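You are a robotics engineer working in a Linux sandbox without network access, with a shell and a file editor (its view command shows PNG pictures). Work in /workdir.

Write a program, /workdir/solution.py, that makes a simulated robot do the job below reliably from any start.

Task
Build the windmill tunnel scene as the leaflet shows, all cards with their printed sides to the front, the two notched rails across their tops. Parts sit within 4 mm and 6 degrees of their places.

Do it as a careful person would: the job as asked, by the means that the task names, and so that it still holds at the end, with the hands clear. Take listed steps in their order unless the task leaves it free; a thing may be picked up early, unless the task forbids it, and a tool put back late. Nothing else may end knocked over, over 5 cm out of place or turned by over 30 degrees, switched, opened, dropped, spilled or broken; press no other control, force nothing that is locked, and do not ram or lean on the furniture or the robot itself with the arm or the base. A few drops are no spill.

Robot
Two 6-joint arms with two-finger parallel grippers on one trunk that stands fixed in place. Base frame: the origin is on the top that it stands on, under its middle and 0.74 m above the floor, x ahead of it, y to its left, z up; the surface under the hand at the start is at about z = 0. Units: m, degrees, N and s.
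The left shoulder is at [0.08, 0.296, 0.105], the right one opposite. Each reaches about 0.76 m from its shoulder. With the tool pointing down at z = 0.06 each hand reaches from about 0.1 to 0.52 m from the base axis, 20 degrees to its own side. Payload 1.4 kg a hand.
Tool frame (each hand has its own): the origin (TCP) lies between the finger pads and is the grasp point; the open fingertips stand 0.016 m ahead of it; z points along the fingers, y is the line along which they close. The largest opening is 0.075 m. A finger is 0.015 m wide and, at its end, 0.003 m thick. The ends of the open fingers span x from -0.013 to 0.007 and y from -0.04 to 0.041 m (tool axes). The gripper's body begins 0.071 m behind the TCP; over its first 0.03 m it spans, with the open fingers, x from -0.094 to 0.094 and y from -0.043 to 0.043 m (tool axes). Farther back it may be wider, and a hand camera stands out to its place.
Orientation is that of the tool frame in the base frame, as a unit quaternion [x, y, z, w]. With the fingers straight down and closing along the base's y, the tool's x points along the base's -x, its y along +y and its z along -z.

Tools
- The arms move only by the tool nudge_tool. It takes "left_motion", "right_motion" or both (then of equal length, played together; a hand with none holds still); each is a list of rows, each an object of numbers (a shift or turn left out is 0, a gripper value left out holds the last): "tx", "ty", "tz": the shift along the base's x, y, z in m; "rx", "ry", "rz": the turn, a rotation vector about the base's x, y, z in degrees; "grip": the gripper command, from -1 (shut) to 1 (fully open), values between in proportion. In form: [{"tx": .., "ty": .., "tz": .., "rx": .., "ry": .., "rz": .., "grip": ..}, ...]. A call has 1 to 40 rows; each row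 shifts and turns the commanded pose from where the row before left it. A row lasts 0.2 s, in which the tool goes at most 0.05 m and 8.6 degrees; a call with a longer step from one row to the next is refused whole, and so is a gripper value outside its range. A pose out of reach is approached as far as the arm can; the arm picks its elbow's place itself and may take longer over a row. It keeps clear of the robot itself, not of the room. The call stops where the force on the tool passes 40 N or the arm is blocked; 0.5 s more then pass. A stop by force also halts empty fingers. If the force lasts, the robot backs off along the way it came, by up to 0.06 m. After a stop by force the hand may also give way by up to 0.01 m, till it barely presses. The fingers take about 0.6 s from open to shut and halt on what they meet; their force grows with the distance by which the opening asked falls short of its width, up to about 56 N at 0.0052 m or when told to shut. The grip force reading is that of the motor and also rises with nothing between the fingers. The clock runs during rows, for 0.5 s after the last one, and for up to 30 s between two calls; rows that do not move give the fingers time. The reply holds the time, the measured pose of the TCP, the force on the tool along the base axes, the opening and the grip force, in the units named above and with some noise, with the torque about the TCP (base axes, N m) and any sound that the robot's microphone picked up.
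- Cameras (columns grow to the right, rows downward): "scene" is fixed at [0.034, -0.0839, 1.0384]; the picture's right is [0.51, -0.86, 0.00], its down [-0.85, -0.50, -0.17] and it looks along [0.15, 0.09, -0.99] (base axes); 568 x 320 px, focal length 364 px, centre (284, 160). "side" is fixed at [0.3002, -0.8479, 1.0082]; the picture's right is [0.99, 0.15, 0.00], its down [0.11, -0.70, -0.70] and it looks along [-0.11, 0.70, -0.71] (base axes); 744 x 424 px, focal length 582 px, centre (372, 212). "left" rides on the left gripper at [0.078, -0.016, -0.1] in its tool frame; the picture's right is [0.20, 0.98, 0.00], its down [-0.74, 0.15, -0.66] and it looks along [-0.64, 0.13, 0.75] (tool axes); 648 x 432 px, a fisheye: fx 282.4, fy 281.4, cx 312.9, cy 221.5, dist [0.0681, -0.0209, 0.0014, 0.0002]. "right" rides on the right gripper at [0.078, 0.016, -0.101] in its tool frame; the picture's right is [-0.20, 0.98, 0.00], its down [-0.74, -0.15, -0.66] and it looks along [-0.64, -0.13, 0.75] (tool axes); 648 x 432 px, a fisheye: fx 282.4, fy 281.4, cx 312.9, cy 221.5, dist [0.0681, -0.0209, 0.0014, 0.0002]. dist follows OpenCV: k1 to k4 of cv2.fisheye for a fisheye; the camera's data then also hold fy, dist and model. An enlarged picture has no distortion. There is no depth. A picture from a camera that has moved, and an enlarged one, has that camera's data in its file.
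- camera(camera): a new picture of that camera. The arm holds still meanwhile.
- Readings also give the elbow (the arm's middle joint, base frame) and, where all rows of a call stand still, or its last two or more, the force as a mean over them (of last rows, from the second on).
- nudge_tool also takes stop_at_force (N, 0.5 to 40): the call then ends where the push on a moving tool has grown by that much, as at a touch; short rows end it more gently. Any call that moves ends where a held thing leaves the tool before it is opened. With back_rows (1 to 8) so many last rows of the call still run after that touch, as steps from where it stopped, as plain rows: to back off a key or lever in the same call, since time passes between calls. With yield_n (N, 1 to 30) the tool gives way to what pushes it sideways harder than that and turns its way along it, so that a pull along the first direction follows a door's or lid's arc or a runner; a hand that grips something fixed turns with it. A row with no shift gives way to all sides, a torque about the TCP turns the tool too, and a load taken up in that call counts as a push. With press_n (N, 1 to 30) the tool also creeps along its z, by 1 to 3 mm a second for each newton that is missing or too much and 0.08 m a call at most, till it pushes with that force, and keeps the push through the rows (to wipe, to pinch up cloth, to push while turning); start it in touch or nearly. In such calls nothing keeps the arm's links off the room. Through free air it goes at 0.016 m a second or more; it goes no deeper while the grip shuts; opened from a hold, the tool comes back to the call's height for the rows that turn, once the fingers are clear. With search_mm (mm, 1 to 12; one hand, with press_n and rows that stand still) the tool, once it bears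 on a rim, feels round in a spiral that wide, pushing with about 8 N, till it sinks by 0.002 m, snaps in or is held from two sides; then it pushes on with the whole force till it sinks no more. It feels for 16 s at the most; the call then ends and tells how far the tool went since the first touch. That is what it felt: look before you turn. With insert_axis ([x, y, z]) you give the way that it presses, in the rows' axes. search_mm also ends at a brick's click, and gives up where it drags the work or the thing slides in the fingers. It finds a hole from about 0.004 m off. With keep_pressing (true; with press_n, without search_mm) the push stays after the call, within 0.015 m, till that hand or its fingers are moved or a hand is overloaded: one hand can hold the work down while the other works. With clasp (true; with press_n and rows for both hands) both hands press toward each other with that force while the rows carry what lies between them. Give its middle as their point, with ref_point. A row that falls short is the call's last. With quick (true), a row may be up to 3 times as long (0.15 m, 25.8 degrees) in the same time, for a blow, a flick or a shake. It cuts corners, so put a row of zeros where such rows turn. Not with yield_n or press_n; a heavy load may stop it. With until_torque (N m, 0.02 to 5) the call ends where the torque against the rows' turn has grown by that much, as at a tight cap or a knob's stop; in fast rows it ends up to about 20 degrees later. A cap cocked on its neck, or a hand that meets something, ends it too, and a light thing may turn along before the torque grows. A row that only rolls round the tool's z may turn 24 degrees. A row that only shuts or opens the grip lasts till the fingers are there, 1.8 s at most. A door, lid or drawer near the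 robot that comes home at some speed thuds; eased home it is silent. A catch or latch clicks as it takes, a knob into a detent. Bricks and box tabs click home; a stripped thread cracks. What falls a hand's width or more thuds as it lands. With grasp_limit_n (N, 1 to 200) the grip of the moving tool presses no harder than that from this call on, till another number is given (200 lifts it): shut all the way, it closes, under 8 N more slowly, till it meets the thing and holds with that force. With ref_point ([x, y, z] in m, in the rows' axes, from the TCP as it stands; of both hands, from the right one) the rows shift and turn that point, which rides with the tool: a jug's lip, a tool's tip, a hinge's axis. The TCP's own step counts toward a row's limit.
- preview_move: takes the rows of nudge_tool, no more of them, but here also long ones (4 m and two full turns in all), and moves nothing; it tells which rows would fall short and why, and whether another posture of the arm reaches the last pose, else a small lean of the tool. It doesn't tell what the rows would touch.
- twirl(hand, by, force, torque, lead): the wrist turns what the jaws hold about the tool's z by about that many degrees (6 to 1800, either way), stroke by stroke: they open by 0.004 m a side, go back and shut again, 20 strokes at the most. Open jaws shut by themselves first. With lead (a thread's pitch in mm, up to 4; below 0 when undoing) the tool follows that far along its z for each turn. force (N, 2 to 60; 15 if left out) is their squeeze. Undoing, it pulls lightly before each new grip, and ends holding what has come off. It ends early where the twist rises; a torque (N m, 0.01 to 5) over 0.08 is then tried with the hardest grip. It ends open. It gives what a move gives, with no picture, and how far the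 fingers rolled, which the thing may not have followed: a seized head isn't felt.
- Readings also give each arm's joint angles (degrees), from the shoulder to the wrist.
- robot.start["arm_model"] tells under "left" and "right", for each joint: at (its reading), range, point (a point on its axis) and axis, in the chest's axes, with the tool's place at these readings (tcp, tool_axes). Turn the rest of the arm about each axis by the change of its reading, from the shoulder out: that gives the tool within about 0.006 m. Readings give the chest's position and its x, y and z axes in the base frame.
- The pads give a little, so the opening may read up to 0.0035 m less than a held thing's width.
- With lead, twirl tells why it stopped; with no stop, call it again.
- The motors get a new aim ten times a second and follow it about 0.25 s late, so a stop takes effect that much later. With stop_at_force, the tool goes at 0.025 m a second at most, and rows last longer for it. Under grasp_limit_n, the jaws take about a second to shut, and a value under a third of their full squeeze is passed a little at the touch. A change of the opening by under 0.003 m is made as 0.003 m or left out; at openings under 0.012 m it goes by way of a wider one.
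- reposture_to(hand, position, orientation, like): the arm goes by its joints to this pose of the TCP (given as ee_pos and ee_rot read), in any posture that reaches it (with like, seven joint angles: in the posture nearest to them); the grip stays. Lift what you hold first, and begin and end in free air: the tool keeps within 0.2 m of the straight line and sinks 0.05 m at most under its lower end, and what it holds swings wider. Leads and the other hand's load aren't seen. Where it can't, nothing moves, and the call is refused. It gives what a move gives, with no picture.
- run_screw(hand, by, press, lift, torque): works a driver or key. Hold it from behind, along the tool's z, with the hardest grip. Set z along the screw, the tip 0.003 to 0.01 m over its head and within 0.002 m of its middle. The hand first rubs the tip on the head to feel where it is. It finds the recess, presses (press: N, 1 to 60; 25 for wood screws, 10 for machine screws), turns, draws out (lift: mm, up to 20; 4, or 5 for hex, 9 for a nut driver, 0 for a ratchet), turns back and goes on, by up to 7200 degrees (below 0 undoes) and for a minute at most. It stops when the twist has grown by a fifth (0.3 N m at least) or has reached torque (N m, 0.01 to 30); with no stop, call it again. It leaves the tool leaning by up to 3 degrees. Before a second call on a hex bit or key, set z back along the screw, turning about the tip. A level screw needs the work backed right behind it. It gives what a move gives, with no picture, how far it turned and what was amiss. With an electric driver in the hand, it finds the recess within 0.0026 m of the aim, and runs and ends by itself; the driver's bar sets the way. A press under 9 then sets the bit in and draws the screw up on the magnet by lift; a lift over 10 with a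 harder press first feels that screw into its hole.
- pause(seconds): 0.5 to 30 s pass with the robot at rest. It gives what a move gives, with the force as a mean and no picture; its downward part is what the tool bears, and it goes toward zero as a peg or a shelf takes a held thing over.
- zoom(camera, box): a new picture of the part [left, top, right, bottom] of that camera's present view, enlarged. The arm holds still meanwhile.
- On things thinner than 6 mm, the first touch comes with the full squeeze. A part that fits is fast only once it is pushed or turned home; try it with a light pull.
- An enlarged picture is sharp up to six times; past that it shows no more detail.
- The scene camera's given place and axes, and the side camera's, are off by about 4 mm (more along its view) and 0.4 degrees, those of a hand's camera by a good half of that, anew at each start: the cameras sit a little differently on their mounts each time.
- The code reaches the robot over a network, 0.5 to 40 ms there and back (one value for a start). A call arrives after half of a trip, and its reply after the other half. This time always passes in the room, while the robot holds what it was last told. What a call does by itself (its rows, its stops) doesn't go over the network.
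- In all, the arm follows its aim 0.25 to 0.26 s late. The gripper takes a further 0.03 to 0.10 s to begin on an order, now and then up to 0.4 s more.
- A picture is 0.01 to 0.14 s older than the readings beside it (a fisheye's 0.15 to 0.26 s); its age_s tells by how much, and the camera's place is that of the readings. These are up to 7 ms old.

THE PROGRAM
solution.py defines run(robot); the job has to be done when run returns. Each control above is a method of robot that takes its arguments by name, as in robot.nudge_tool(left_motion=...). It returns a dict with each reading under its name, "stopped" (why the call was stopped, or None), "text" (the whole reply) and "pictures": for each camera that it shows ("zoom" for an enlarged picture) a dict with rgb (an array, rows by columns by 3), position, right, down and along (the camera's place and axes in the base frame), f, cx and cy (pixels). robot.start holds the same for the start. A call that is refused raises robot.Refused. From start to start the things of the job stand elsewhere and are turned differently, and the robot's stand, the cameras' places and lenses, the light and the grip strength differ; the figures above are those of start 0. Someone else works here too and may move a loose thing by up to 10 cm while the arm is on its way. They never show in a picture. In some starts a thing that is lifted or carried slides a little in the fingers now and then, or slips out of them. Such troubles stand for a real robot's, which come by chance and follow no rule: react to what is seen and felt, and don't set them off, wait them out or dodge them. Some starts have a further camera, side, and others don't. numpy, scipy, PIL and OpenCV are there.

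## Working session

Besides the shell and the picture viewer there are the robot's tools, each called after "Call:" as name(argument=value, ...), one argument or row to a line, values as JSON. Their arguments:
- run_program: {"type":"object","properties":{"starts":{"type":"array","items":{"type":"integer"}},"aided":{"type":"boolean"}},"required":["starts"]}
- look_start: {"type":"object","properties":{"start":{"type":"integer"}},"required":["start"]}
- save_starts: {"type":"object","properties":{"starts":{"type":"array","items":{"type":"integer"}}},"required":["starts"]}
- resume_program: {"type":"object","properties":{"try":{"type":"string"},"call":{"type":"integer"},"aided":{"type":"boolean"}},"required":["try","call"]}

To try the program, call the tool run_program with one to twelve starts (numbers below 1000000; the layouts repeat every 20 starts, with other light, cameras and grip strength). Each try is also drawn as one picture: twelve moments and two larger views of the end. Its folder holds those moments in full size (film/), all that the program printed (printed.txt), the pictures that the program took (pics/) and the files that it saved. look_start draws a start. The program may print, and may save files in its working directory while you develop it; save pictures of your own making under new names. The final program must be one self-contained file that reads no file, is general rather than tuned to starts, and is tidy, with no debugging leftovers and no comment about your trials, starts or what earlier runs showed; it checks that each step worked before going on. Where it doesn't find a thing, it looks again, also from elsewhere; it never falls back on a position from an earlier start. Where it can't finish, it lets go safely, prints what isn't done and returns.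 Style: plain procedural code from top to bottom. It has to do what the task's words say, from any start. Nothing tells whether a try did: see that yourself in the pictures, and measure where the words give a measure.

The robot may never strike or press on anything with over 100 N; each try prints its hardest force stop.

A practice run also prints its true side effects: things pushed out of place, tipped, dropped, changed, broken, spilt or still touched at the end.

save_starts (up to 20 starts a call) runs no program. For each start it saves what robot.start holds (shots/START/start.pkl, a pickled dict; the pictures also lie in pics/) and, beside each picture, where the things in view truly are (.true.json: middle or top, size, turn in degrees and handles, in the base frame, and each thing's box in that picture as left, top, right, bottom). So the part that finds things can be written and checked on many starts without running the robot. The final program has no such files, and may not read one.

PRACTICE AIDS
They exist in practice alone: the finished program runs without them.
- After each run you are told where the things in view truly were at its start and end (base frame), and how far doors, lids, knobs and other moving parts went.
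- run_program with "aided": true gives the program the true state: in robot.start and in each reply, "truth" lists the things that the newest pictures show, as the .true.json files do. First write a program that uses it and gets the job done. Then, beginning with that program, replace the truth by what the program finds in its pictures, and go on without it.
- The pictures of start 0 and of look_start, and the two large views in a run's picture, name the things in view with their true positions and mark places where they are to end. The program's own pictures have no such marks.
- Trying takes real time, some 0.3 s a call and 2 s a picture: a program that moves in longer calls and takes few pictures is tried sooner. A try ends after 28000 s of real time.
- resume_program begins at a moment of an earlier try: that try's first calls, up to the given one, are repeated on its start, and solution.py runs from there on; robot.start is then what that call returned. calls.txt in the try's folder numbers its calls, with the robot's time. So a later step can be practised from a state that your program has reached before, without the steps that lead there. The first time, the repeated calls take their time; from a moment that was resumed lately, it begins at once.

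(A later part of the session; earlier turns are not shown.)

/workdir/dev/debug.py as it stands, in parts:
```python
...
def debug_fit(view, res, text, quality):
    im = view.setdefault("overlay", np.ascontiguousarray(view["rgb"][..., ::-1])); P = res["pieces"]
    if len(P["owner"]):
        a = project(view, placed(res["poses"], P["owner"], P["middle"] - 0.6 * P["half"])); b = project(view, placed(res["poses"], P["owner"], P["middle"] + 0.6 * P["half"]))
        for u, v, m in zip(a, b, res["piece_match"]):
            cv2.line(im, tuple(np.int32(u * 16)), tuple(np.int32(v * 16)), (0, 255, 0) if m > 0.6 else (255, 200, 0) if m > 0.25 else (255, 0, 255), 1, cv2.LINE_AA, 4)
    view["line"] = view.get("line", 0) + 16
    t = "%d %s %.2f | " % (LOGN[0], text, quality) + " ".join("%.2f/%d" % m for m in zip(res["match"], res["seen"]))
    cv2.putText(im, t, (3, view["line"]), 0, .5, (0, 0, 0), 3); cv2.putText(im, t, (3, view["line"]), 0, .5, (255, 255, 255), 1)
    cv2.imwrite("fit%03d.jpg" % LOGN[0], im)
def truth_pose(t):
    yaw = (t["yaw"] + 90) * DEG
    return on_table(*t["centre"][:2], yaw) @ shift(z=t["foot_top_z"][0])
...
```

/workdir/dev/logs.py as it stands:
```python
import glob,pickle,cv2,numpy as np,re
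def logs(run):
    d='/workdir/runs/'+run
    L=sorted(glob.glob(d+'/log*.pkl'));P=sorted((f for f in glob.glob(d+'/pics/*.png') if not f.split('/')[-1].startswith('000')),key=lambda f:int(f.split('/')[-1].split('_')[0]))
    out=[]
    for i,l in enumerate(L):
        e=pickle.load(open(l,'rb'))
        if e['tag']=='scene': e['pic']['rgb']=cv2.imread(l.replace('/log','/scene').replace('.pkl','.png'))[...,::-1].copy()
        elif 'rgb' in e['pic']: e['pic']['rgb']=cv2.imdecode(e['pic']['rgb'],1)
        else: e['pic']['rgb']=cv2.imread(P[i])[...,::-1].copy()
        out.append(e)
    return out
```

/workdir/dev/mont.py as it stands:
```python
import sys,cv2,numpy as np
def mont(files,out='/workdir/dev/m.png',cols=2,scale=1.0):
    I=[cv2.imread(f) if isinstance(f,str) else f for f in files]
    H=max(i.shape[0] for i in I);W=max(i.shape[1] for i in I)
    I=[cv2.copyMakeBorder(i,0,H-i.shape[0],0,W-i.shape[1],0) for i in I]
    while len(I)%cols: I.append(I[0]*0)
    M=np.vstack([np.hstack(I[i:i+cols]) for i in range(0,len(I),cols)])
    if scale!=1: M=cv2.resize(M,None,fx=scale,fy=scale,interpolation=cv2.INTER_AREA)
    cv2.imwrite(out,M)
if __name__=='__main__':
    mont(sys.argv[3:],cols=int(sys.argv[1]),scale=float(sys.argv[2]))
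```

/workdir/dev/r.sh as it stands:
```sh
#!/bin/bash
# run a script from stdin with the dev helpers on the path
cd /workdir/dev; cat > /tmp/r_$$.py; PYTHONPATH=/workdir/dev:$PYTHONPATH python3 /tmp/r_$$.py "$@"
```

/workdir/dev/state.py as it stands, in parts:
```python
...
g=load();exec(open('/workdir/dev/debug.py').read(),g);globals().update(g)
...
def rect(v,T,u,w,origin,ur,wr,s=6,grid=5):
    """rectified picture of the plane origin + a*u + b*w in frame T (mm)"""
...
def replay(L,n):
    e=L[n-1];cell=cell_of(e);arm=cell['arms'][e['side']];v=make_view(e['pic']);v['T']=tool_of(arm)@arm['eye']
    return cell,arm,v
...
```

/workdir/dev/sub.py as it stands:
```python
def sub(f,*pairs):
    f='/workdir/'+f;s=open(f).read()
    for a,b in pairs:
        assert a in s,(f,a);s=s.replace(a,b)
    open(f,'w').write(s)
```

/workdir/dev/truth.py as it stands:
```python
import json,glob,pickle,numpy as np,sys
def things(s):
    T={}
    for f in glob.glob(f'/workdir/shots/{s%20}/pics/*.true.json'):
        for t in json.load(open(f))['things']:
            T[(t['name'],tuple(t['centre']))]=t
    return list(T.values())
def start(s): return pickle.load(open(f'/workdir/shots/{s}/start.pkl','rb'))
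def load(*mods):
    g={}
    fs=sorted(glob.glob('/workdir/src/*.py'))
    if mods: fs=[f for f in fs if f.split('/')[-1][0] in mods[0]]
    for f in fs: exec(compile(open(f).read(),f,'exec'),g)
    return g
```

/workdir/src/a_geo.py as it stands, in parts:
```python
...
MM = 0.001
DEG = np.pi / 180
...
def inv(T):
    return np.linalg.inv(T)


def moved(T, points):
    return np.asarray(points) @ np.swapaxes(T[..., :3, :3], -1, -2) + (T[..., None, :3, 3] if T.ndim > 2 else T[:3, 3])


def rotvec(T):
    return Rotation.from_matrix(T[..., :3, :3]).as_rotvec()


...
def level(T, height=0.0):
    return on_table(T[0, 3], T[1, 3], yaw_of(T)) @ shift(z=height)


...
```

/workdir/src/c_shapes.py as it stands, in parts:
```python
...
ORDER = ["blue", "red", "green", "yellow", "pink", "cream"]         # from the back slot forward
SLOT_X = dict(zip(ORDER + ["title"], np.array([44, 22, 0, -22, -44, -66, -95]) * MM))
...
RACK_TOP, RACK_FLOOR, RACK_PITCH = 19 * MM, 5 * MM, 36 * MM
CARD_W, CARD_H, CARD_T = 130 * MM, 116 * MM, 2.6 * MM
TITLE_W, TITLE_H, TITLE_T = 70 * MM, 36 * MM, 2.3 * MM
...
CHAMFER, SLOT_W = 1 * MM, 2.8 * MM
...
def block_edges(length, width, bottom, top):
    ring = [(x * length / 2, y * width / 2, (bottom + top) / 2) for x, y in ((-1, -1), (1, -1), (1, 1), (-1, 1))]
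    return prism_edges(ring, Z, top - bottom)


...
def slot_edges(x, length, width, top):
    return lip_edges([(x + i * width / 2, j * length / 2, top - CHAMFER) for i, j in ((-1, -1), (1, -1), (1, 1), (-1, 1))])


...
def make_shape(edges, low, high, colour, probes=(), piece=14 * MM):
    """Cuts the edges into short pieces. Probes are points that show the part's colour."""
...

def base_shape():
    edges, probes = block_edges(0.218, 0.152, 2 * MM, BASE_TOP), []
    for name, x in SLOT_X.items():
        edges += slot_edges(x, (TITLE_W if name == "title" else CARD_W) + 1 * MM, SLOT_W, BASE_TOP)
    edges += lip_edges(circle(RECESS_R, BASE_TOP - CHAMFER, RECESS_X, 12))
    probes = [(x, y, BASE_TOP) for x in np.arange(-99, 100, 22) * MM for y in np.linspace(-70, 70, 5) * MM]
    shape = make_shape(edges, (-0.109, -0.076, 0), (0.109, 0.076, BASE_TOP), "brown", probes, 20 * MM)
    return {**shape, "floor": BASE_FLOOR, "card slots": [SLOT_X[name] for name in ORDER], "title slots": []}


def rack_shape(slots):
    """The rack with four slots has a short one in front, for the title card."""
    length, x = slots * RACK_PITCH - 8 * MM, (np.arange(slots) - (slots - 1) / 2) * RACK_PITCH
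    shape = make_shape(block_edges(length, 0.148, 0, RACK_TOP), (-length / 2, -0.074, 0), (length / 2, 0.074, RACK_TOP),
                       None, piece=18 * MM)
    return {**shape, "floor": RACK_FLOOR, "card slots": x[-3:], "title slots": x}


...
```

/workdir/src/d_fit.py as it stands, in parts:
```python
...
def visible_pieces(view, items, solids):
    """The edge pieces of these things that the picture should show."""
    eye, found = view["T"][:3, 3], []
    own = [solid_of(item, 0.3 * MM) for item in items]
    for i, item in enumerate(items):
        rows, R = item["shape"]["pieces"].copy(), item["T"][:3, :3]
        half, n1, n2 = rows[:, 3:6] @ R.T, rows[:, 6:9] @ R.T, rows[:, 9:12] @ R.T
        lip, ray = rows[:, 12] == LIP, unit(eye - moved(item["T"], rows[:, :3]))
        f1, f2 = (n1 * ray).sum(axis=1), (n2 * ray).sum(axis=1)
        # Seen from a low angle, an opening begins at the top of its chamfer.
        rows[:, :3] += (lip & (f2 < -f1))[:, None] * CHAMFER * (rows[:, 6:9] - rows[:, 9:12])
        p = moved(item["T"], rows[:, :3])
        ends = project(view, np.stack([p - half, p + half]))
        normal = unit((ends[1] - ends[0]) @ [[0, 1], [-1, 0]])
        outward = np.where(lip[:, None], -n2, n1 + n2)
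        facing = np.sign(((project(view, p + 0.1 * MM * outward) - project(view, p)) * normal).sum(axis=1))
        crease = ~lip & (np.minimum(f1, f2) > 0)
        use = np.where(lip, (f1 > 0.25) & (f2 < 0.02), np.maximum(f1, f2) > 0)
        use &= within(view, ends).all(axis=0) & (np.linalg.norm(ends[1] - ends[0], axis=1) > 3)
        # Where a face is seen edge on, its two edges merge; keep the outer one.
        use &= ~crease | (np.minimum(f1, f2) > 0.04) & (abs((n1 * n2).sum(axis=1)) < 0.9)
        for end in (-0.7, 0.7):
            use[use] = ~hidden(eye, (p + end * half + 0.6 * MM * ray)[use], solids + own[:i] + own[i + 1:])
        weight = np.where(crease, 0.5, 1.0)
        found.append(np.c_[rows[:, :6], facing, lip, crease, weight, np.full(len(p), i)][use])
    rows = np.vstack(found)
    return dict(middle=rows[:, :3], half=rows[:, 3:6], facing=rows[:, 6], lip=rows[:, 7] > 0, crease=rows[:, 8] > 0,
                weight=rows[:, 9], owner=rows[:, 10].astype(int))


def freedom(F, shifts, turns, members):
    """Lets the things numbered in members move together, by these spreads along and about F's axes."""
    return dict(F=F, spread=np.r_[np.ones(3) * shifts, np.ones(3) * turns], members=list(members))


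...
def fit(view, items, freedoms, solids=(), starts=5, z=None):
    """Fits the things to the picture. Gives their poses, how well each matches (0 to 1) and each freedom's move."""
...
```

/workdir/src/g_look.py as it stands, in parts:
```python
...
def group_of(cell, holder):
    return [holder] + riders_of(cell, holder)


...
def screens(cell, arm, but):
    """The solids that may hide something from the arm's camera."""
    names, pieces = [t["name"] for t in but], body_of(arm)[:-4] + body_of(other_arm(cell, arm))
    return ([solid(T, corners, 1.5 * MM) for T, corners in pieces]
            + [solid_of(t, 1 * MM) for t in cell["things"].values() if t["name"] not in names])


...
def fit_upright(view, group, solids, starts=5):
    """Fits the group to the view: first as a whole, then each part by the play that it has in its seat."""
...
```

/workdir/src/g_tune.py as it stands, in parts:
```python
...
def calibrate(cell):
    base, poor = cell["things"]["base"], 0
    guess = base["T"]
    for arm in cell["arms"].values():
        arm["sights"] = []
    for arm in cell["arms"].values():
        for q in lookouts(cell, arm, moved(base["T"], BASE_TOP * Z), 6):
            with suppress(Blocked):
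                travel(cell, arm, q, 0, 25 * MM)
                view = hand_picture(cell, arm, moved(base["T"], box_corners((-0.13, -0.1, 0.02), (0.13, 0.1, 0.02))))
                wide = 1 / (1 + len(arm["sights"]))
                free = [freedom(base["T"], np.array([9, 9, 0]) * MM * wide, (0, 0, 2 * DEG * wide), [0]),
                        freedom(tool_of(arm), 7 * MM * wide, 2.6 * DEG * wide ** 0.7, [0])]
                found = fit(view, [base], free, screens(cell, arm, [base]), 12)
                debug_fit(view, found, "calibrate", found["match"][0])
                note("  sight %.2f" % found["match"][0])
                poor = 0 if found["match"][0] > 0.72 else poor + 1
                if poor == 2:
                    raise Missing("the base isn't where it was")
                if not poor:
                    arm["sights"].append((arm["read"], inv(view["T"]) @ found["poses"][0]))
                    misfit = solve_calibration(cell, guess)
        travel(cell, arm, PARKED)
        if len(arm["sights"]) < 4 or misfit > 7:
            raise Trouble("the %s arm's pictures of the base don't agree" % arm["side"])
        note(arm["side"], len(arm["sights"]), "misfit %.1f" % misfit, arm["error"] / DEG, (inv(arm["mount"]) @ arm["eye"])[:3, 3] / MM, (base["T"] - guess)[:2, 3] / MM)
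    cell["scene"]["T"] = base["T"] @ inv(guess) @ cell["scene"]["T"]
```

```bash
cd /workdir && dev/r.sh <<'E'
from state import *
import os;os.chdir('/tmp')
L=logs('021_start43')
ims=[]
ref=None
for n in (78,80,82,83,87,91):
    cell,arm,v=replay(L,n);base=cell['things']['base'];G=group_of(cell,base)
    if ref is None: ref=base['T'].copy()
    for T0 in (base['T'],ref):
        base['T']=T0
        f=fit_upright(v,G,screens(cell,arm,G))
        print(n,'prior',(inv(ref)@T0)[:3,3]/MM,'->',(inv(ref)@f['poses'][0])[:3,3]/MM,rotvec(inv(ref)@f['poses'][0])/DEG,'q %.2f'%f['quality'],'ev %.1f'%(f['match']@f['seen']),'n %.0f'%f['seen'].sum(),'zz %.1f'%(f['z']@f['z']),base['doubt'])
E
```

```text
78 prior [-0.  0.  0.] -> [-0.7  0.4  0.7] [ 0.2  0.1 -0.1] q 0.78 ev 37.6 n 46 zz 17.0 0.0025
78 prior [-0.  0.  0.] -> [-0.7  0.4  0.7] [ 0.2  0.1 -0.1] q 0.78 ev 37.6 n 46 zz 17.0 0.0025
80 prior [-0.6  0.4  0.7] -> [ 4.8 -0.3 -5.6] [ 0.2 -0.1  0. ] q 0.63 ev 32.3 n 50 zz 7.0 0.0025
80 prior [-0.  0.  0.] -> [ 4.8 -0.3 -5.6] [ 0.2 -0.1  0. ] q 0.63 ev 32.3 n 50 zz 5.9 0.0025
82 prior [ 4.7 -0.3 -5.5] -> [ 4.6 -1.3 -6.2] [ 0.3 -0.4 -0.1] q 0.67 ev 38.4 n 56 zz 4.6 0.0025
82 prior [-0.  0.  0.] -> [-0.5  0.3  1.3] [ 0.2 -0.1 -0.1] q 0.78 ev 42.3 n 52 zz 19.8 0.0025
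83 prior [ 4.7 -1.4 -6.3] -> [ 4.1 -1.  -6.3] [ 0.2 -0.2 -0.1] q 0.64 ev 38.4 n 58 zz 4.1 0.0025
83 prior [-0.  0.  0.] -> [-0.4  0.6  1. ] [ 0.2 -0.1 -0.1] q 0.79 ev 42.4 n 52 zz 18.7 0.0025
87 prior [ 4.8 -0.5 -6. ] -> [ 3.6 -2.9 -6.2] [-0.1 -0.3 -0.2] q 0.65 ev 43.3 n 64 zz 6.8 0.0025
87 prior [-0.  0.  0.] -> [-1.  -1.1  1.1] [-0.1 -0.  -0.2] q 0.80 ev 46.0 n 56 zz 21.7 0.0025
91 prior [ 3.4 -1.4 -6.9] -> [ 4.1 -0.7 -6.6] [ 0.  -0.3  0.2] q 0.62 ev 39.8 n 62 zz 3.8 0.0025
91 prior [-0.  0.  0.] -> [-0.8  0.9  0.4] [0.1 0.1 0. ] q 0.79 ev 44.6 n 54 zz 17.2 0.0025
```

```bash
cd /workdir && dev/r.sh <<'E'
from state import *
import glob,pickle
for d in sorted(glob.glob('/workdir/runs/02[01]*')):
    rows={};prev=None
    for f in sorted(glob.glob(d+'/log*.pkl')):
        e=pickle.load(open(f,'rb'))
        if prev is not None and prev['tag']=='hand':
            for n in ('base','rack 1','rack 2'):
                T=e['things'][n]['T']
                if abs(T-prev['things'][n]['T']).max()>1e-9 and abs(T[2,3])>1e-7:
                    rows.setdefault((n[::len(n)-1],prev['side'][0]),[]).append([T[2,3]/MM,np.hypot(*T[:2,2])/DEG])
        prev=e
    print(d[-7:],' | '.join('%s%s z %.0f..%.0f t%.1f'%(*k,np.min(v,0)[0],np.max(v,0)[0],np.max(v,0)[1]) for k,v in sorted(rows.items())))
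E
grep misfit runs/02[01]*/notes.txt | cut -c6-150
```

```text
start40 bel z -7..-5 t0.9 | ber z -6..-6 t0.4 | r1l z -3..-1 t0.7 | r1r z -7..-7 t0.9 | r2l z -6..-5 t0.4
start44 bel z 1..4 t0.5 | ber z 2..4 t0.4 | r1l z 2..3 t0.6 | r2l z 0..7 t0.7 | r2r z -3..-0 t0.5
start47 bel z -1..5 t0.7 | ber z -0..1 t0.6 | r1l z -0..1 t0.6 | r2l z 4..4 t0.6 | r2r z -3..-1 t0.6
start53 bel z -3..-1 t0.7 | ber z -7..4 t1.1 | r1l z -4..-3 t0.5 | r2r z -5..-4 t0.3
start40 bel z -6..-4 t0.5 | ber z -7..1 t0.7 | r1l z -6..-5 t0.2 | r1r z -6..-6 t0.5 | r2l z -1..-1 t0.6 | r2r z -6..-2 t0.8
start41 bel z -5..-3 t0.9 | ber z -4..-1 t0.7 | r1l z -5..-4 t0.5 | r2l z -3..-1 t1.4 | r2r z -5..-4 t0.7
start42 bel z -7..-3 t0.8 | ber z -5..-2 t0.5 | r1l z -4..-4 t0.3 | r2l z -5..-5 t0.5 | r2r z -5..-4 t0.7
start43 bel z -0..10 t0.6 | ber z 7..10 t0.6 | r1l z 6..7 t1.0 | r2l z -2..6 t0.7 | r2r z 5..6 t0.5
start45 bel z 4..7 t0.4 | ber z -1..5 t0.6 | r1l z 2..4 t0.5 | r2l z 1..1 t0.2 | r2r z 2..3 t0.4
start53 bel z -5..-2 t0.4 | ber z -3..-1 t0.6 | r1l z -4..-3 t0.3 | r2l z -5..-5 t0.2 | r2r z -5..-4 t0.5
020_start40/notes.txt:[9] left 6 misfit 1.6 [-0.1  0.3  0.  -0.2 -0.8  0. ] [-2.3  1.2 -2.9] [ 0.7 -0.6]
020_start40/notes.txt:[15] right 6 misfit 1.8 [ 0.2  0.3  0.3 -0.3  2.1 -2.9] [-0.3 -0.8 -0.6] [ 2.  -0.3]
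020_start44/notes.txt:[8] left 6 misfit 2.6 [-0.5 -0.3 -0.7  1.6 -1.1  0.1] [-0.5  1.1 -1. ] [5.3 0.1]
020_start44/notes.txt:[14] right 5 misfit 2.6 [-0.1  0.3 -0.2 -1.6  2.1  2.7] [ 0.9  1.9 -0.9] [10.2  0.4]
020_start47/notes.txt:[8] left 6 misfit 1.4 [ 0.1 -0.2  0.5  2.2  1.6 -2.1] [ 1.1  0.4 -0.2] [-0.9  1.9]
020_start47/notes.txt:[14] right 6 misfit 2.9 [-0.3 -0.2  0.1 -1.6  0.2 -0.4] [1.9 1.2 0. ] [-0.8  4.1]
020_start53/notes.txt:[8] left 6 misfit 2.6 [-0.4  0.   1.5  6.8 -1.2  0.6] [-1.4  3.2 -1.1] [4.8 1.7]
020_start53/notes.txt:[14] right 6 misfit 2.7 [-0.5  0.1  0.3 -0.7 -0.4  2. ] [ 0.5 -1.4 -0.9] [8.5 3.7]
021_start40/notes.txt:[8] left 6 misfit 2.1 [-0.1  0.2  0.4 -0.5 -0.8 -0.2] [-2.7  1.4 -2.8] [ 1.  -0.7]
021_start40/notes.txt:[14] right 6 misfit 2.1 [ 0.   0.3  0.6 -0.7  2.  -3.1] [-0.3 -1.2 -0.3] [2.5 0.1]
021_start41/notes.txt:[8] left 6 misfit 2.0 [-0.5  0.1 -0.   2.7 -1.2  2.4] [-0.9  1.3 -1. ] [-3.9  7.7]
021_start41/notes.txt:[14] right 6 misfit 2.0 [-0.5  0.3  0.5  5.1 -1.  -3.6] [-3.7  1.5  3.1] [0.1 4.9]
021_start42/notes.txt:[8] left 5 misfit 1.3 [ 0.4  0.   0.5 -1.2  2.  -1. ] [ 0.3  1.6 -4.9] [ 3.5 -0.6]
021_start42/notes.txt:[17] left 6 misfit 1.9 [ 0.2 -0.2  0.2 -0.7  2.1 -1.2] [ 0.3  2.  -5.2] [ 3.9 -0.3]
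021_start42/notes.txt:[23] right 6 misfit 1.9 [ 0.2  0.3  0.2 -4.2  1.7 -2.5] [-0.  -2.7 -1.2] [3.3 0.9]
021_start43/notes.txt:[8] left 6 misfit 2.7 [-0.7 -0.2 -1.   0.3 -0.4  3.2] [ 0.5 -0.7 -1.7] [-1.4 -5.6]
021_start43/notes.txt:[14] right 6 misfit 3.1 [-0.5 -0.3  0.3 -1.2  1.3 -1.3] [ 1.3 -0.1 -0.8] [ 1.7 -3.9]
021_start45/notes.txt:[8] left 6 misfit 2.4 [-0.3 -0.2  0.4  0.4  0.3 -2.2] [-1.2 -0.6 -3.6] [  3.2 -10.7]
021_start45/notes.txt:[14] right 6 misfit 2.5 [-0.5 -0.1  0.4  2.7  0.4  0. ] [-0.8 -0.1 -1.5] [  5.4 -10.1]
021_start53/notes.txt:[8] left 6 misfit 2.8 [-0.3  0.1  1.5  6.7 -1.2  0.5] [-1.6  3.5 -1.1] [4.8 1.6]
021_start53/notes.txt:[14] right 6 misfit 2.8 [-0.6  0.2  0.2 -0.7 -0.5  1.8] [ 0.5 -1.2 -0.9] [8.7 3.9]
```

```bash
cd /workdir && dev/r.sh <<'E'
from sub import sub
sub('src/g_tune.py',('''    guess = base["T"]
    for arm''','''    first, guess = base["T"], level(base["T"])
    base["T"] = guess
    for arm'''),('base["T"] @ inv(guess) @ cell','base["T"] @ inv(first) @ cell'))
sub('src/c_shapes.py',('''    shape = make_shape(block_edges(length, 0.148, 0, RACK_TOP), (-length / 2, -0.074, 0), (length / 2, 0.074, RACK_TOP),
                       None, piece=18 * MM)
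''','''    edges = block_edges(length, 0.148, 0, RACK_TOP)
    for at in x:
        edges += slot_edges(at, (CARD_W if at in x[-3:] else TITLE_W) + 1 * MM, SLOT_W, RACK_TOP)
    shape = make_shape(edges, (-length / 2, -0.074, 0), (length / 2, 0.074, RACK_TOP), None, piece=18 * MM)
'''))
E
dev/r.sh <<'E'
from state import *
import os;os.chdir('/tmp')
fs=[]
for run,ns in (('018_start20',None),('018_start36',None)):
  L=logs(run)
  N=open('/workdir/runs/%s/notes.txt'%run).read().split('\n')
  ns=[int(l[1:l.index(']')]) for l in N if ' found ' in l and 'rail' not in l and 'light' not in l]
  for n in ns:
    cell,arm,v=replay(L,n);name=[l for l in N if l.startswith('[%d]   found'%n)][0].split()[2];rack=cell['things'][cell['things'][name]['on']];G=group_of(cell,rack)
    f=fit_upright(v,G,screens(cell,arm,G));P=f['pieces'];lip=P['lip']
    print(n,name,'q %.2f'%f['quality'],'lips %.2f/%d'%(f['piece_match'][lip].mean(),lip.sum()),'rack %.2f'%f['match'][0],'z %.1f'%(f['poses'][0][2,3]/MM))
    if name in('title','cream','green','pink'): debug_fit(v,f,name,f['quality']);cv2.imwrite('/tmp/a%d.jpg'%len(fs),v['overlay']);fs.append('/tmp/a%d.jpg'%len(fs))
os.system('cd /workdir; python3 dev/mont.py 4 0.72 '+' '.join(fs))
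E
```

```text
22 blue q 0.78 lips 0.88/10 rack 0.66 z -0.7
28 red q 0.86 lips 0.76/19 rack 0.76 z 5.0
35 green q 0.83 lips 0.91/19 rack 0.72 z 3.3
41 yellow q 0.81 lips 0.57/13 rack 0.78 z -1.0
47 pink q 0.71 lips 0.59/27 rack 0.58 z 4.4
53 cream q 0.87 lips 0.95/13 rack 0.90 z -0.6
73 title q 0.73 lips 0.73/26 rack 0.73 z -2.1
21 blue q 0.83 lips 0.68/10 rack 0.68 z -0.9
27 red q 0.78 lips 0.53/15 rack 0.49 z -2.9
33 green q 0.76 lips 0.56/22 rack 0.58 z -4.0
39 yellow q 0.76 lips 0.70/10 rack 0.80 z -1.1
45 pink q 0.75 lips 0.61/25 rack 0.68 z -3.3
51 cream q 0.83 lips 0.86/17 rack 0.86 z -0.5
71 title q 0.75 lips 0.75/27 rack 0.76 z -3.3
```

View /workdir/dev/m.png

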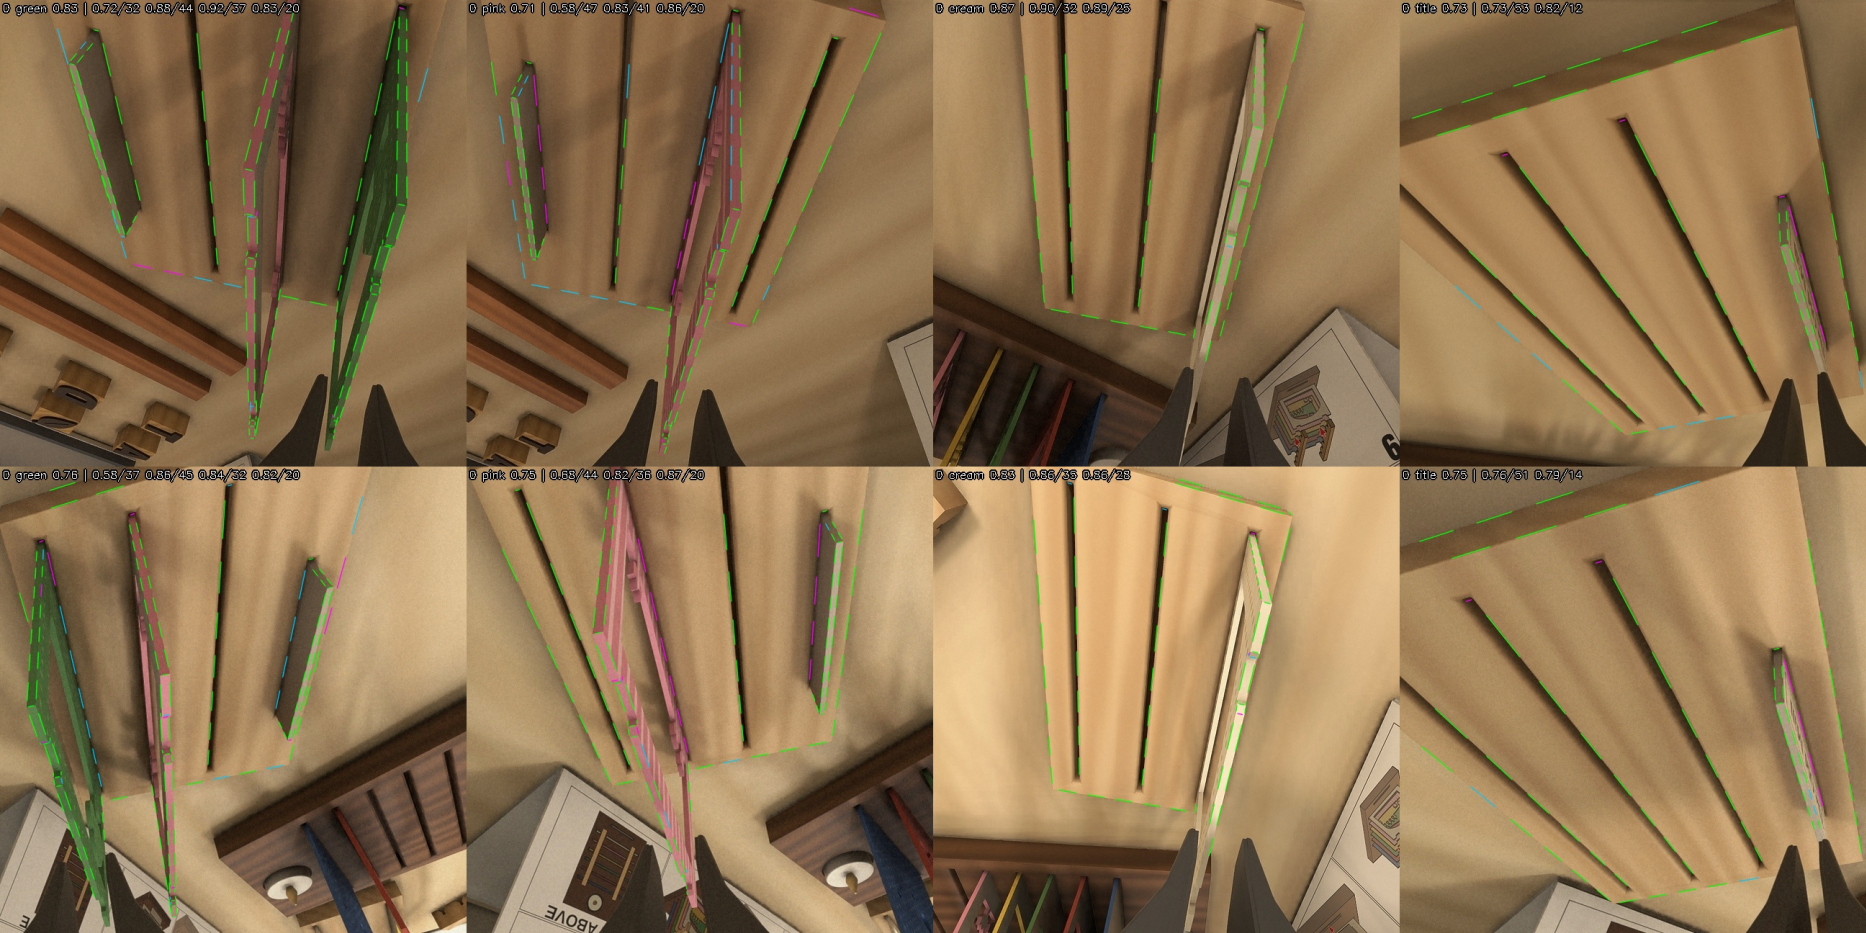

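```bash
cd /workdir && dev/r.sh <<'E'
from state import *
import os;os.chdir('/tmp')
L=logs('018_start36')
cell,arm,v=replay(L,71);rack=cell['things']['rack 2'];G=group_of(cell,rack)
f=fit_upright(v,G,screens(cell,arm,G))
a=rect(v,f['poses'][0],Y,X,(0,0,19),(-80,80),(-72,72),6)
cell,arm,v=replay(L,51);rack=cell['things']['rack 1'];G=group_of(cell,rack)
f=fit_upright(v,G,screens(cell,arm,G))
b=rect(v,f['poses'][0],Y,X,(0,0,19),(-80,80),(-72,72),6)
cv2.imwrite('/workdir/dev/m.png',np.hstack([a,b]))
N=open('/workdir/runs/018_start36/notes.txt').read().split('\n')
for n in sorted({int(l[1:l.index(']')]) for l in N if ' set ' in l or ' over ' in l}):
    cell,arm,v=replay(L,n);base=cell['things']['base'];G=group_of(cell,base)
    f=fit_upright(v,G,screens(cell,arm,G));P=f['pieces'];lip=P['lip']
    occ=lip&np.array([any(abs(m[0]-t['rest'][0,3])<.004 for t in G[1:] if t['kind'] in('card','title')) for m in P['middle']])
    print(n,'q %.2f'%f['quality'],'occupied %.2f/%d'%(f['piece_match'][occ].mean() if occ.any() else 0,occ.sum()),'free %.2f/%d'%(f['piece_match'][lip&~occ].mean(),(lip&~occ).sum()))
E
```

```text
20 q 0.90 occupied 0.00/0 free 0.97/32
25 q 0.90 occupied 0.00/1 free 0.98/46
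26 q 0.85 occupied 0.93/8 free 0.99/40
31 q 0.81 occupied 0.82/2 free 0.85/44
32 q 0.81 occupied 0.91/8 free 0.99/32
37 q 0.84 occupied 0.46/3 free 0.78/36
38 q 0.82 occupied 0.89/8 free 0.98/29
43 q 0.88 occupied 0.00/1 free 0.99/21
44 q 0.75 occupied 0.36/11 free 0.91/21
49 q 0.79 occupied 0.27/15 free 0.55/13
50 q 0.76 occupied 0.41/9 free 0.95/13
55 q 0.83 occupied 0.01/7 free 0.98/5
56 q 0.75 occupied 0.18/13 free 0.81/5
62 q 0.84 occupied 0.00/0 free nan/0
63 q 0.82 occupied 0.64/7 free 1.00/1
69 q 0.85 occupied 0.99/1 free 0.36/5
70 q 0.79 occupied 0.34/17 free nan/0
75 q 0.72 occupied 0.19/3 free nan/0
76 q 0.71 occupied 0.49/12 free nan/0
77 q 0.73 occupied 0.16/7 free nan/0/tmp/r_6030.py:16: RuntimeWarning: Mean of empty slice.
  print(n,'q %.2f'%f['quality'],'occupied %.2f/%d'%(f['piece_match'][occ].mean() if occ.any() else 0,occ.sum()),'free %.2f/%d'%(f['piece_match'][lip&~occ].mean(),(lip&~occ).sum()))
numpy/_core/_methods.py:144: RuntimeWarning: invalid value encountered in scalar divide
  ret = ret.dtype.type(ret / rcount)
```

View /workdir/dev/m.png

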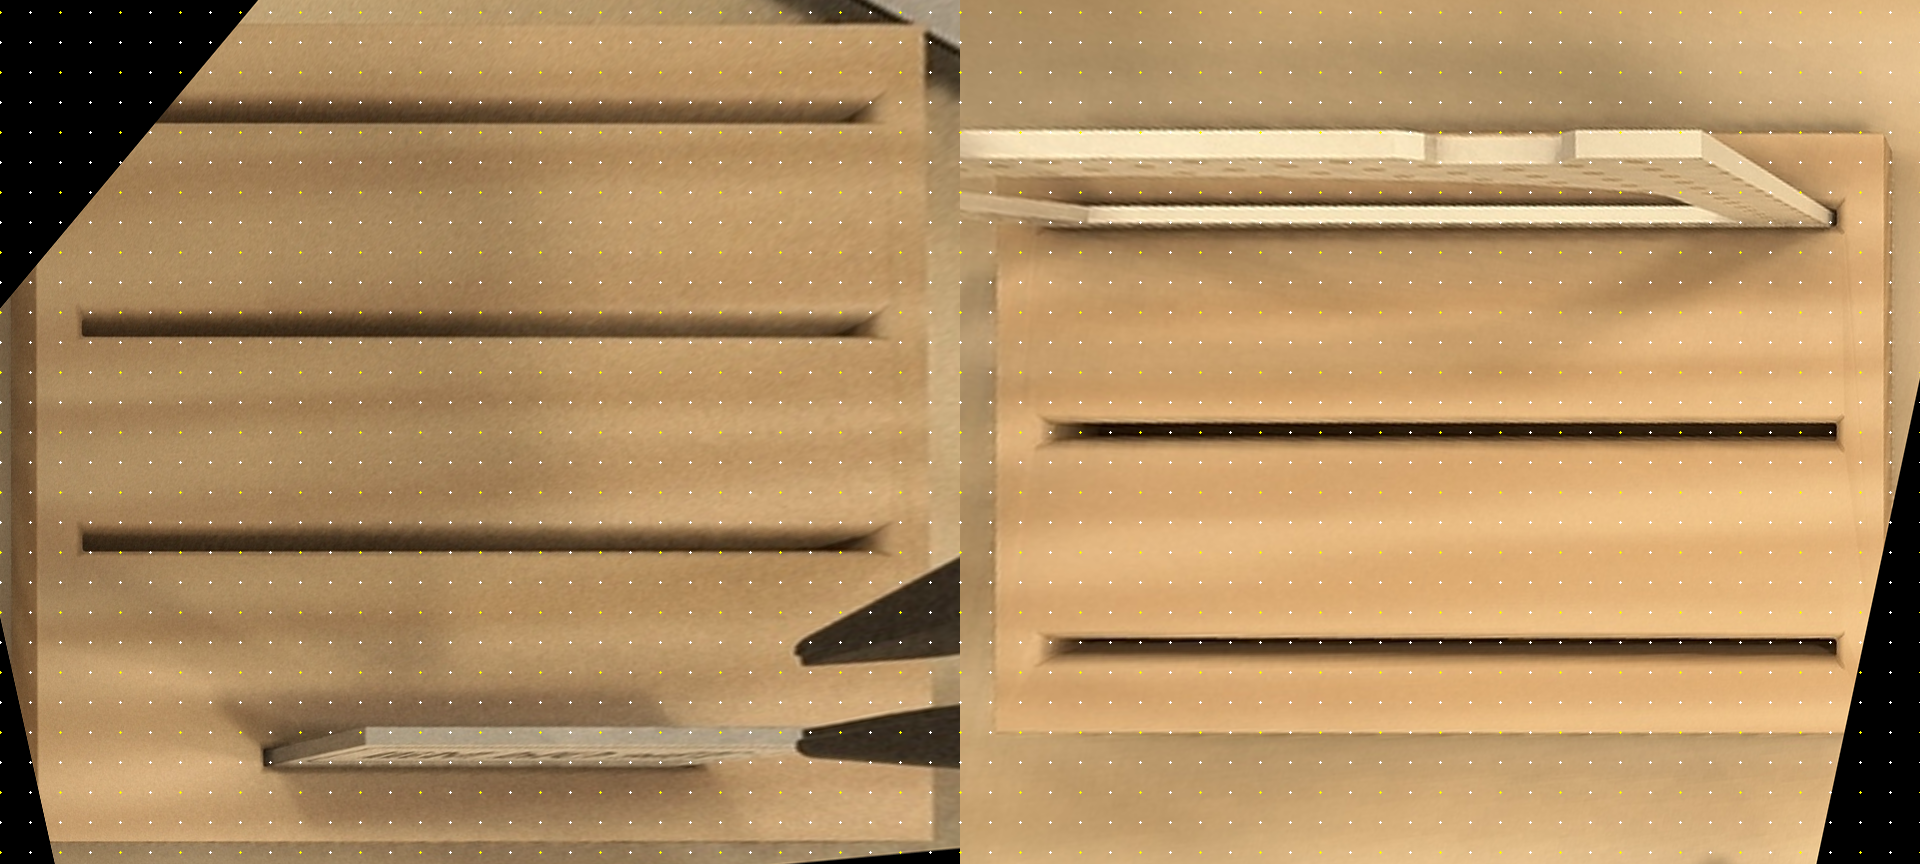

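```bash
cd /workdir && dev/r.sh <<'E'
from sub import sub
sub('src/c_shapes.py',('(CARD_W if at in x[-3:] else TITLE_W) + 1 * MM, SLOT_W, RACK_TOP','(CARD_W if at in x[-3:] else TITLE_W) + 2.4 * MM, SLOT_W, RACK_TOP'))
sub('src/d_fit.py',('''        for end in (-0.7, 0.7):
''','''        for planes in own[:i] + own[i + 1:]:                        # the lip of a filled slot is not plain
            use &= ~lip | ((p @ planes[:, :3].T + planes[:, 3]).max(axis=1) > 2 * MM)
        for end in (-0.7, 0.7):
'''))
E
dev/r.sh <<'E'
from state import *
import os,re;os.chdir('/tmp')
src=open('/workdir/src/c_shapes.py').read();a=src.index('def base_shape');b=src.index('def rack_shape')
for extra in (1,1.7,2.4):
  exec(src[a:b].replace('+ 1 * MM','+ %g * MM'%extra),g);M=[];Q=[]
  for run in ('018_start36','018_start20','021_start41'):
    L=logs(run)
    for n in range(3,15):
        if L[n-1]['tag']!='hand': continue
        cell,arm,v=replay(L,n);base=cell['things']['base'];base['shape']=g['base_shape']();base['doubt']=.008
        free=[freedom(base['T'],8*MM,2*DEG,[0])]
        f=fit(v,[base],free,screens(cell,arm,[base]),12);P=f['pieces'];end=P['lip']&(abs(P['half'][:,1])<1e-6)&(abs(P['middle'][:,1])>.03)
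        if f['match'][0]>.8: M+=list(f['piece_match'][end]);Q.append(f['match'][0])
  print(extra,np.mean(M),len(M),np.mean(Q))
E
```

```text
1 0.947986568077102 170 0.9181428597586414
1.7 0.9276204048592974 167 0.915470869316433
2.4 0.6990014264446646 164 0.8991558838288035
```

```bash
cd /workdir && cat > dev/ev.py <<'E'
"""true offsets (mm) of the parts from their places, at the last log of each run; with 'all' at every log"""
from state import *
import sys,glob,pickle
def offs(tr):
    tb=[t for t in tr if t['name'].startswith('slotted')]
    if not tb: return None
    B=inv(truth_pose(tb[0]));o={}
    for t in tr:
        c=moved(B,t['centre'])/MM;n=t['name'].split()[0]
        if n in ORDER and 'card' in t['name']: d=c-(SLOT_X[n]/MM,0,66)
        elif 'title' in t['name']: n='title';d=c-(-95,0,26)
        elif n=='battery': n='light';d=c-(82,0,33)
        elif n=='notched': n='rail%+d'%np.sign(c[1]);d=c-(-11,45*np.sign(c[1]),121)
        else: continue
        if abs(d).max()<25: o[n]=(d,t['tilt'],(t['yaw']-tb[0]['yaw']+(90 if 'rail' in n else 180))%(180 if 'rail' in n else 360)-(90 if 'rail' in n else 180))
    return o
if __name__=='__main__':
  for d in sorted(glob.glob('/workdir/runs/'+sys.argv[1]+'*')):
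    fs=sorted(glob.glob(d+'/log*.pkl'))
    for f in (fs[int(sys.argv[2]):] if sys.argv[2:] else fs[-1:]):
        e=pickle.load(open(f,'rb'));o=offs(e['truth'] or [])
        if o is None: continue
        print(d[-11:],f[-7:-4],e.get('side',' ')[0],'cards x',' '.join('%2.0f'%o[n][0][0] if n in o else ' .' for n in ORDER),'|',' '.join('%s %.0f,%.0f,%.0f t%d'%(n,*o[n][0],o[n][1]) for n in ('rail-1','rail+1','title','light') if n in o),'WORST %.1f'%max([np.linalg.norm(v[0]) for v in o.values()]+[0]),len(o))
E
python3 dev/ev.py 01[678]; python3 dev/ev.py 02; python3 dev/ev.py 020_start53 76
```

```text
016_start21 088   cards x  0  0  0 -0 -0 -0 | rail-1 0,-1,0 t0 rail+1 -0,-1,0 t0 title -0,-2,0 t0 light -1,1,0 t0 WORST 1.6 10
016_start22 086   cards x -0 -0 -0 -0 -0 -0 | rail-1 0,-1,0 t0 rail+1 -0,-1,0 t0 title -0,1,0 t0 light 0,1,0 t0 WORST 0.8 10
016_start24 085   cards x -1  0  0 -0 -0 -1 | rail-1 0,-0,0 t0 rail+1 -1,-0,0 t0 title 0,-0,0 t0 light -1,0,0 t0 WORST 1.4 10
016_start25 090   cards x -0 -1  0 -0 -1  0 | rail-1 -1,0,0 t0 rail+1 -0,1,0 t0 title -0,2,0 t0 light -1,1,0 t0 WORST 1.6 10
017_start26 089   cards x -0 -0  0 -0 -0 -0 | rail-1 -0,-0,0 t0 rail+1 -0,-0,0 t0 title -0,0,0 t0 light -1,0,0 t0 WORST 1.0 10
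017_start27 130   cards x -1 -1 -1 -0 -0 -0 | rail-1 -1,0,0 t0 rail+1 -1,-0,0 t0 title -1,-1,0 t0 light -1,-0,0 t0 WORST 1.4 10
017_start28 087   cards x -1  0  0 -0 -1  0 | rail-1 1,0,0 t0 rail+1 -1,0,0 t0 title -0,-1,0 t0 light -1,1,0 t0 WORST 1.3 10
017_start29 110   cards x -2 -2 -2 -2 -2 -1 | rail-1 -4,0,0 t0 light -1,-1,0 t0 WORST 4.0 8
017_start30 093   cards x  0  0  0 -0 -0 -0 | rail-1 -0,-0,0 t0 rail+1 0,-0,0 t0 title -0,-0,0 t0 light -1,1,0 t0 WORST 1.1 10
017_start31 093   cards x  0 -1 -1  0 -0 -0 | light -2,-1,0 t0 WORST 2.0 7
017_start33 047   cards x  .  .  .  .  .  . | light -1,0,0 t0 WORST 0.7 1
017_start37 111   cards x -1 -1 -1 -1 -0 -0 | rail-1 -1,1,0 t0 rail+1 0,1,0 t0 title -0,1,0 t0 light -2,-1,0 t0 WORST 1.9 10
018_start20 081   cards x  2  2  2  2  2  2 | rail-1 4,1,0 t0 rail+1 5,0,0 t0 title -0,-0,0 t0 light -1,-0,0 t0 WORST 4.8 10
018_start29 078   cards x  0  0  0 -0 -0 -0 | rail-1 0,-0,0 t0 rail+1 1,-1,0 t0 title 1,0,0 t0 light -1,-1,0 t0 WORST 1.3 10
018_start31 091   cards x  1  1  1  1  1  1 | rail-1 0,-1,0 t0 rail+1 1,-0,0 t0 title 1,-1,0 t0 light 0,0,0 t0 WORST 1.6 10
018_start32 085   cards x  0  0  1  1  1  1 | rail-1 0,-0,0 t0 rail+1 0,-0,0 t0 title 0,1,0 t0 light -0,0,0 t0 WORST 1.0 10
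018_start33 100   cards x -2 -2 -3 -3 -2 -2 | rail-1 -4,-4,3 t15 rail+1 -5,-5,13 t8 title 0,-1,0 t0 light -1,0,0 t0 WORST 14.8 10
018_start34 077   cards x  0  0  0 -0 -0 -0 | rail-1 0,-0,0 t0 rail+1 -0,-1,0 t0 title -0,-1,0 t0 light -1,1,0 t0 WORST 1.1 10
018_start35 081   cards x  0  0  1 -0 -0 -0 | rail-1 1,-0,0 t0 rail+1 0,-1,0 t0 title 1,-0,0 t0 light -1,-1,0 t0 WORST 1.1 10
018_start36 079   cards x  0  0  0 -0 -0 -0 | rail-1 -0,-0,0 t0 rail+1 -1,-0,0 t0 title -0,-0,0 t0 light -1,0,0 t0 WORST 0.9 10
018_start38 083   cards x  0  1  0 -0 -0  1 | rail-1 -0,1,0 t0 rail+1 0,-0,0 t0 title 1,1,0 t0 light 0,-1,0 t0 WORST 1.7 10
018_start39 087   cards x  0 -2  .  .  .  . | light 23,0,8 t0 WORST 24.7 3
020_start40 078 l cards x  2 -0  2 -0  0  . | light -1,1,0 t0 WORST 2.0 6
020_start44 086   cards x  0  0  0 -0 -0  1 | rail-1 0,-0,0 t0 rail+1 0,-0,0 t0 title 0,-0,0 t0 light -1,0,0 t0 WORST 1.4 10
020_start47 127   cards x -1 -1 -1 -0 -0 -0 | rail-1 -1,1,0 t0 rail+1 -1,1,0 t0 title 0,-1,0 t0 light -1,-0,0 t0 WORST 1.5 10
020_start53 107   cards x -2 -2 -2 -2 -2 -1 | rail-1 -3,-1,0 t0 rail+1 -5,-1,0 t0 title 0,-1,0 t0 light -2,-0,0 t0 WORST 4.6 10
021_start40 082   cards x -0 -0 -0 -0 -0 -0 | rail-1 0,-1,0 t0 rail+1 -0,-1,0 t0 title -0,-0,0 t0 light 0,-0,0 t0 WORST 0.8 10
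021_start41 083   cards x  0  0  0 -0 -0 -0 | rail-1 0,-1,0 t0 rail+1 -0,-1,0 t0 title -0,-1,0 t0 light -1,1,0 t0 WORST 1.1 10
021_start42 093   cards x  0  0 -0 -0 -0 -0 | rail-1 1,1,0 t0 rail+1 0,0,0 t0 title 1,1,0 t0 light -1,0,0 t0 WORST 1.2 10
021_start43 097   cards x  0  0 -0 -0 -0 -0 | rail-1 1,-1,0 t0 rail+1 0,-0,0 t0 title 0,7,8 t15 light -1,-0,0 t0 WORST 10.6 10
021_start45 084   cards x -0  0  0 -0 -1  0 | rail-1 0,1,0 t0 rail+1 -0,1,0 t0 title -0,1,0 t0 light -2,0,0 t0 WORST 1.8 10
021_start53 094   cards x  0  0 -0 -0 -0 -0 | rail-1 1,-1,0 t0 rail+1 -1,-2,0 t0 title 0,-2,0 t0 light -1,0,0 t0 WORST 2.1 10
020_start53 077 r cards x -2  0 -2 -2 -0  . | light -2,-0,0 t0 WORST 2.2 6
020_start53 078 l cards x -2  0 -2 -2 -0  . | light -2,-0,0 t0 WORST 2.2 6
020_start53 079 l cards x -2  0 -2 -2 -0  . | light -2,-0,0 t0 WORST 2.2 6
020_start53 080 l cards x -2  0 -2 -2 -0  . | light -2,-0,0 t0 WORST 2.2 6
020_start53 081 r cards x -2  0 -2 -2 -0  . | light -2,-0,0 t0 WORST 2.2 6
020_start53 082 l cards x -2  0 -2 -2 -0 -1 | light -2,-0,0 t0 WORST 18.1 7
020_start53 083 l cards x -2  0 -2 -2 -0 -2 | light -2,-0,0 t0 WORST 2.6 7
020_start53 084 r cards x -2  0 -2 -2 -0 -2 | light -2,-0,0 t0 WORST 2.6 7
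020_start53 085 l cards x -2  0 -2 -2 -0 -2 | light -2,-0,0 t0 WORST 2.6 7
020_start53 086 l cards x -2  0 -2 -2 -0 -2 | light -2,-0,0 t0 WORST 2.6 7
020_start53 087 l cards x -2  0 -2 -2 -0 -2 | light -2,-0,0 t0 WORST 2.6 7
020_start53 088 r cards x -2  0 -2 -2 -0 -2 | light -2,-0,0 t0 WORST 2.6 7
020_start53 089 l cards x -2  0 -2 -2 -0 -2 | rail+1 -3,-0,19 t1 light -2,-0,0 t0 WORST 19.3 8
020_start53 090 l cards x -2 -1 -1 -1 -1 -1 | rail+1 -4,-1,0 t0 light -2,-0,0 t0 WORST 3.7 8
020_start53 091 r cards x -2 -1 -1 -1 -1 -1 | rail+1 -4,-1,0 t0 light -2,-0,0 t0 WORST 3.7 8
020_start53 092 l cards x -2 -1 -1 -1 -1 -1 | rail+1 -4,-1,0 t0 light -2,-0,0 t0 WORST 3.7 8
020_start53 093 l cards x -2 -1 -1 -1 -1 -1 | rail+1 -4,-1,0 t0 light -2,-0,0 t0 WORST 3.7 8
020_start53 094 l cards x -2 -1 -1 -1 -1 -1 | rail+1 -4,-1,0 t0 light -2,-0,0 t0 WORST 3.7 8
020_start53 095 r cards x -2 -1 -1 -1 -1 -1 | rail+1 -4,-1,0 t0 light -2,-0,0 t0 WORST 3.7 8
020_start53 096 l cards x -2 -1 -1 -1 -1 -1 | rail-1 -3,-2,17 t0 rail+1 -4,-1,0 t0 light -2,-0,0 t0 WORST 17.4 9
020_start53 097 l cards x -2 -2 -2 -1 -1 -1 | rail-1 -3,-1,0 t0 rail+1 -4,-1,0 t0 light -2,-0,0 t0 WORST 3.7 9
020_start53 098 r cards x -2 -2 -2 -1 -1 -1 | rail-1 -3,-1,0 t0 rail+1 -4,-1,0 t0 light -2,-0,0 t0 WORST 3.7 9
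020_start53 099 r cards x -2 -2 -2 -1 -1 -1 | rail-1 -3,-1,0 t0 rail+1 -4,-1,0 t0 light -2,-0,0 t0 WORST 3.7 9
020_start53 100 r cards x -2 -2 -2 -1 -1 -1 | rail-1 -3,-1,0 t0 rail+1 -4,-1,0 t0 light -2,-0,0 t0 WORST 3.7 9
020_start53 101 l cards x -2 -2 -2 -1 -1 -1 | rail-1 -3,-1,0 t0 rail+1 -4,-1,0 t0 light -2,-0,0 t0 WORST 3.7 9
020_start53 102 r cards x -2 -2 -2 -1 -1 -1 | rail-1 -3,-1,0 t0 rail+1 -4,-1,0 t0 title -3,-1,20 t11 light -2,-0,0 t0 WORST 20.2 10
020_start53 103 l cards x -2 -2 -2 -2 -2 -1 | rail-1 -3,-1,0 t0 rail+1 -4,-1,0 t0 title -3,-1,10 t11 light -2,-0,0 t0 WORST 10.4 10
020_start53 104 r cards x -2 -2 -2 -2 -2 -1 | rail-1 -3,-1,0 t0 rail+1 -5,-1,0 t0 title 0,-1,0 t0 light -2,-0,0 t0 WORST 4.6 10
020_start53 105 l cards x -2 -2 -2 -2 -2 -1 | rail-1 -3,-1,0 t0 rail+1 -5,-1,0 t0 title 0,-1,0 t0 light -2,-0,0 t0 WORST 4.6 10
020_start53 106   cards x -2 -2 -2 -2 -2 -1 | rail-1 -3,-1,0 t0 rail+1 -5,-1,0 t0 title 0,-1,0 t0 light -2,-0,0 t0 WORST 4.6 10
020_start53 107   cards x -2 -2 -2 -2 -2 -1 | rail-1 -3,-1,0 t0 rail+1 -5,-1,0 t0 title 0,-1,0 t0 light -2,-0,0 t0 WORST 4.6 10
```

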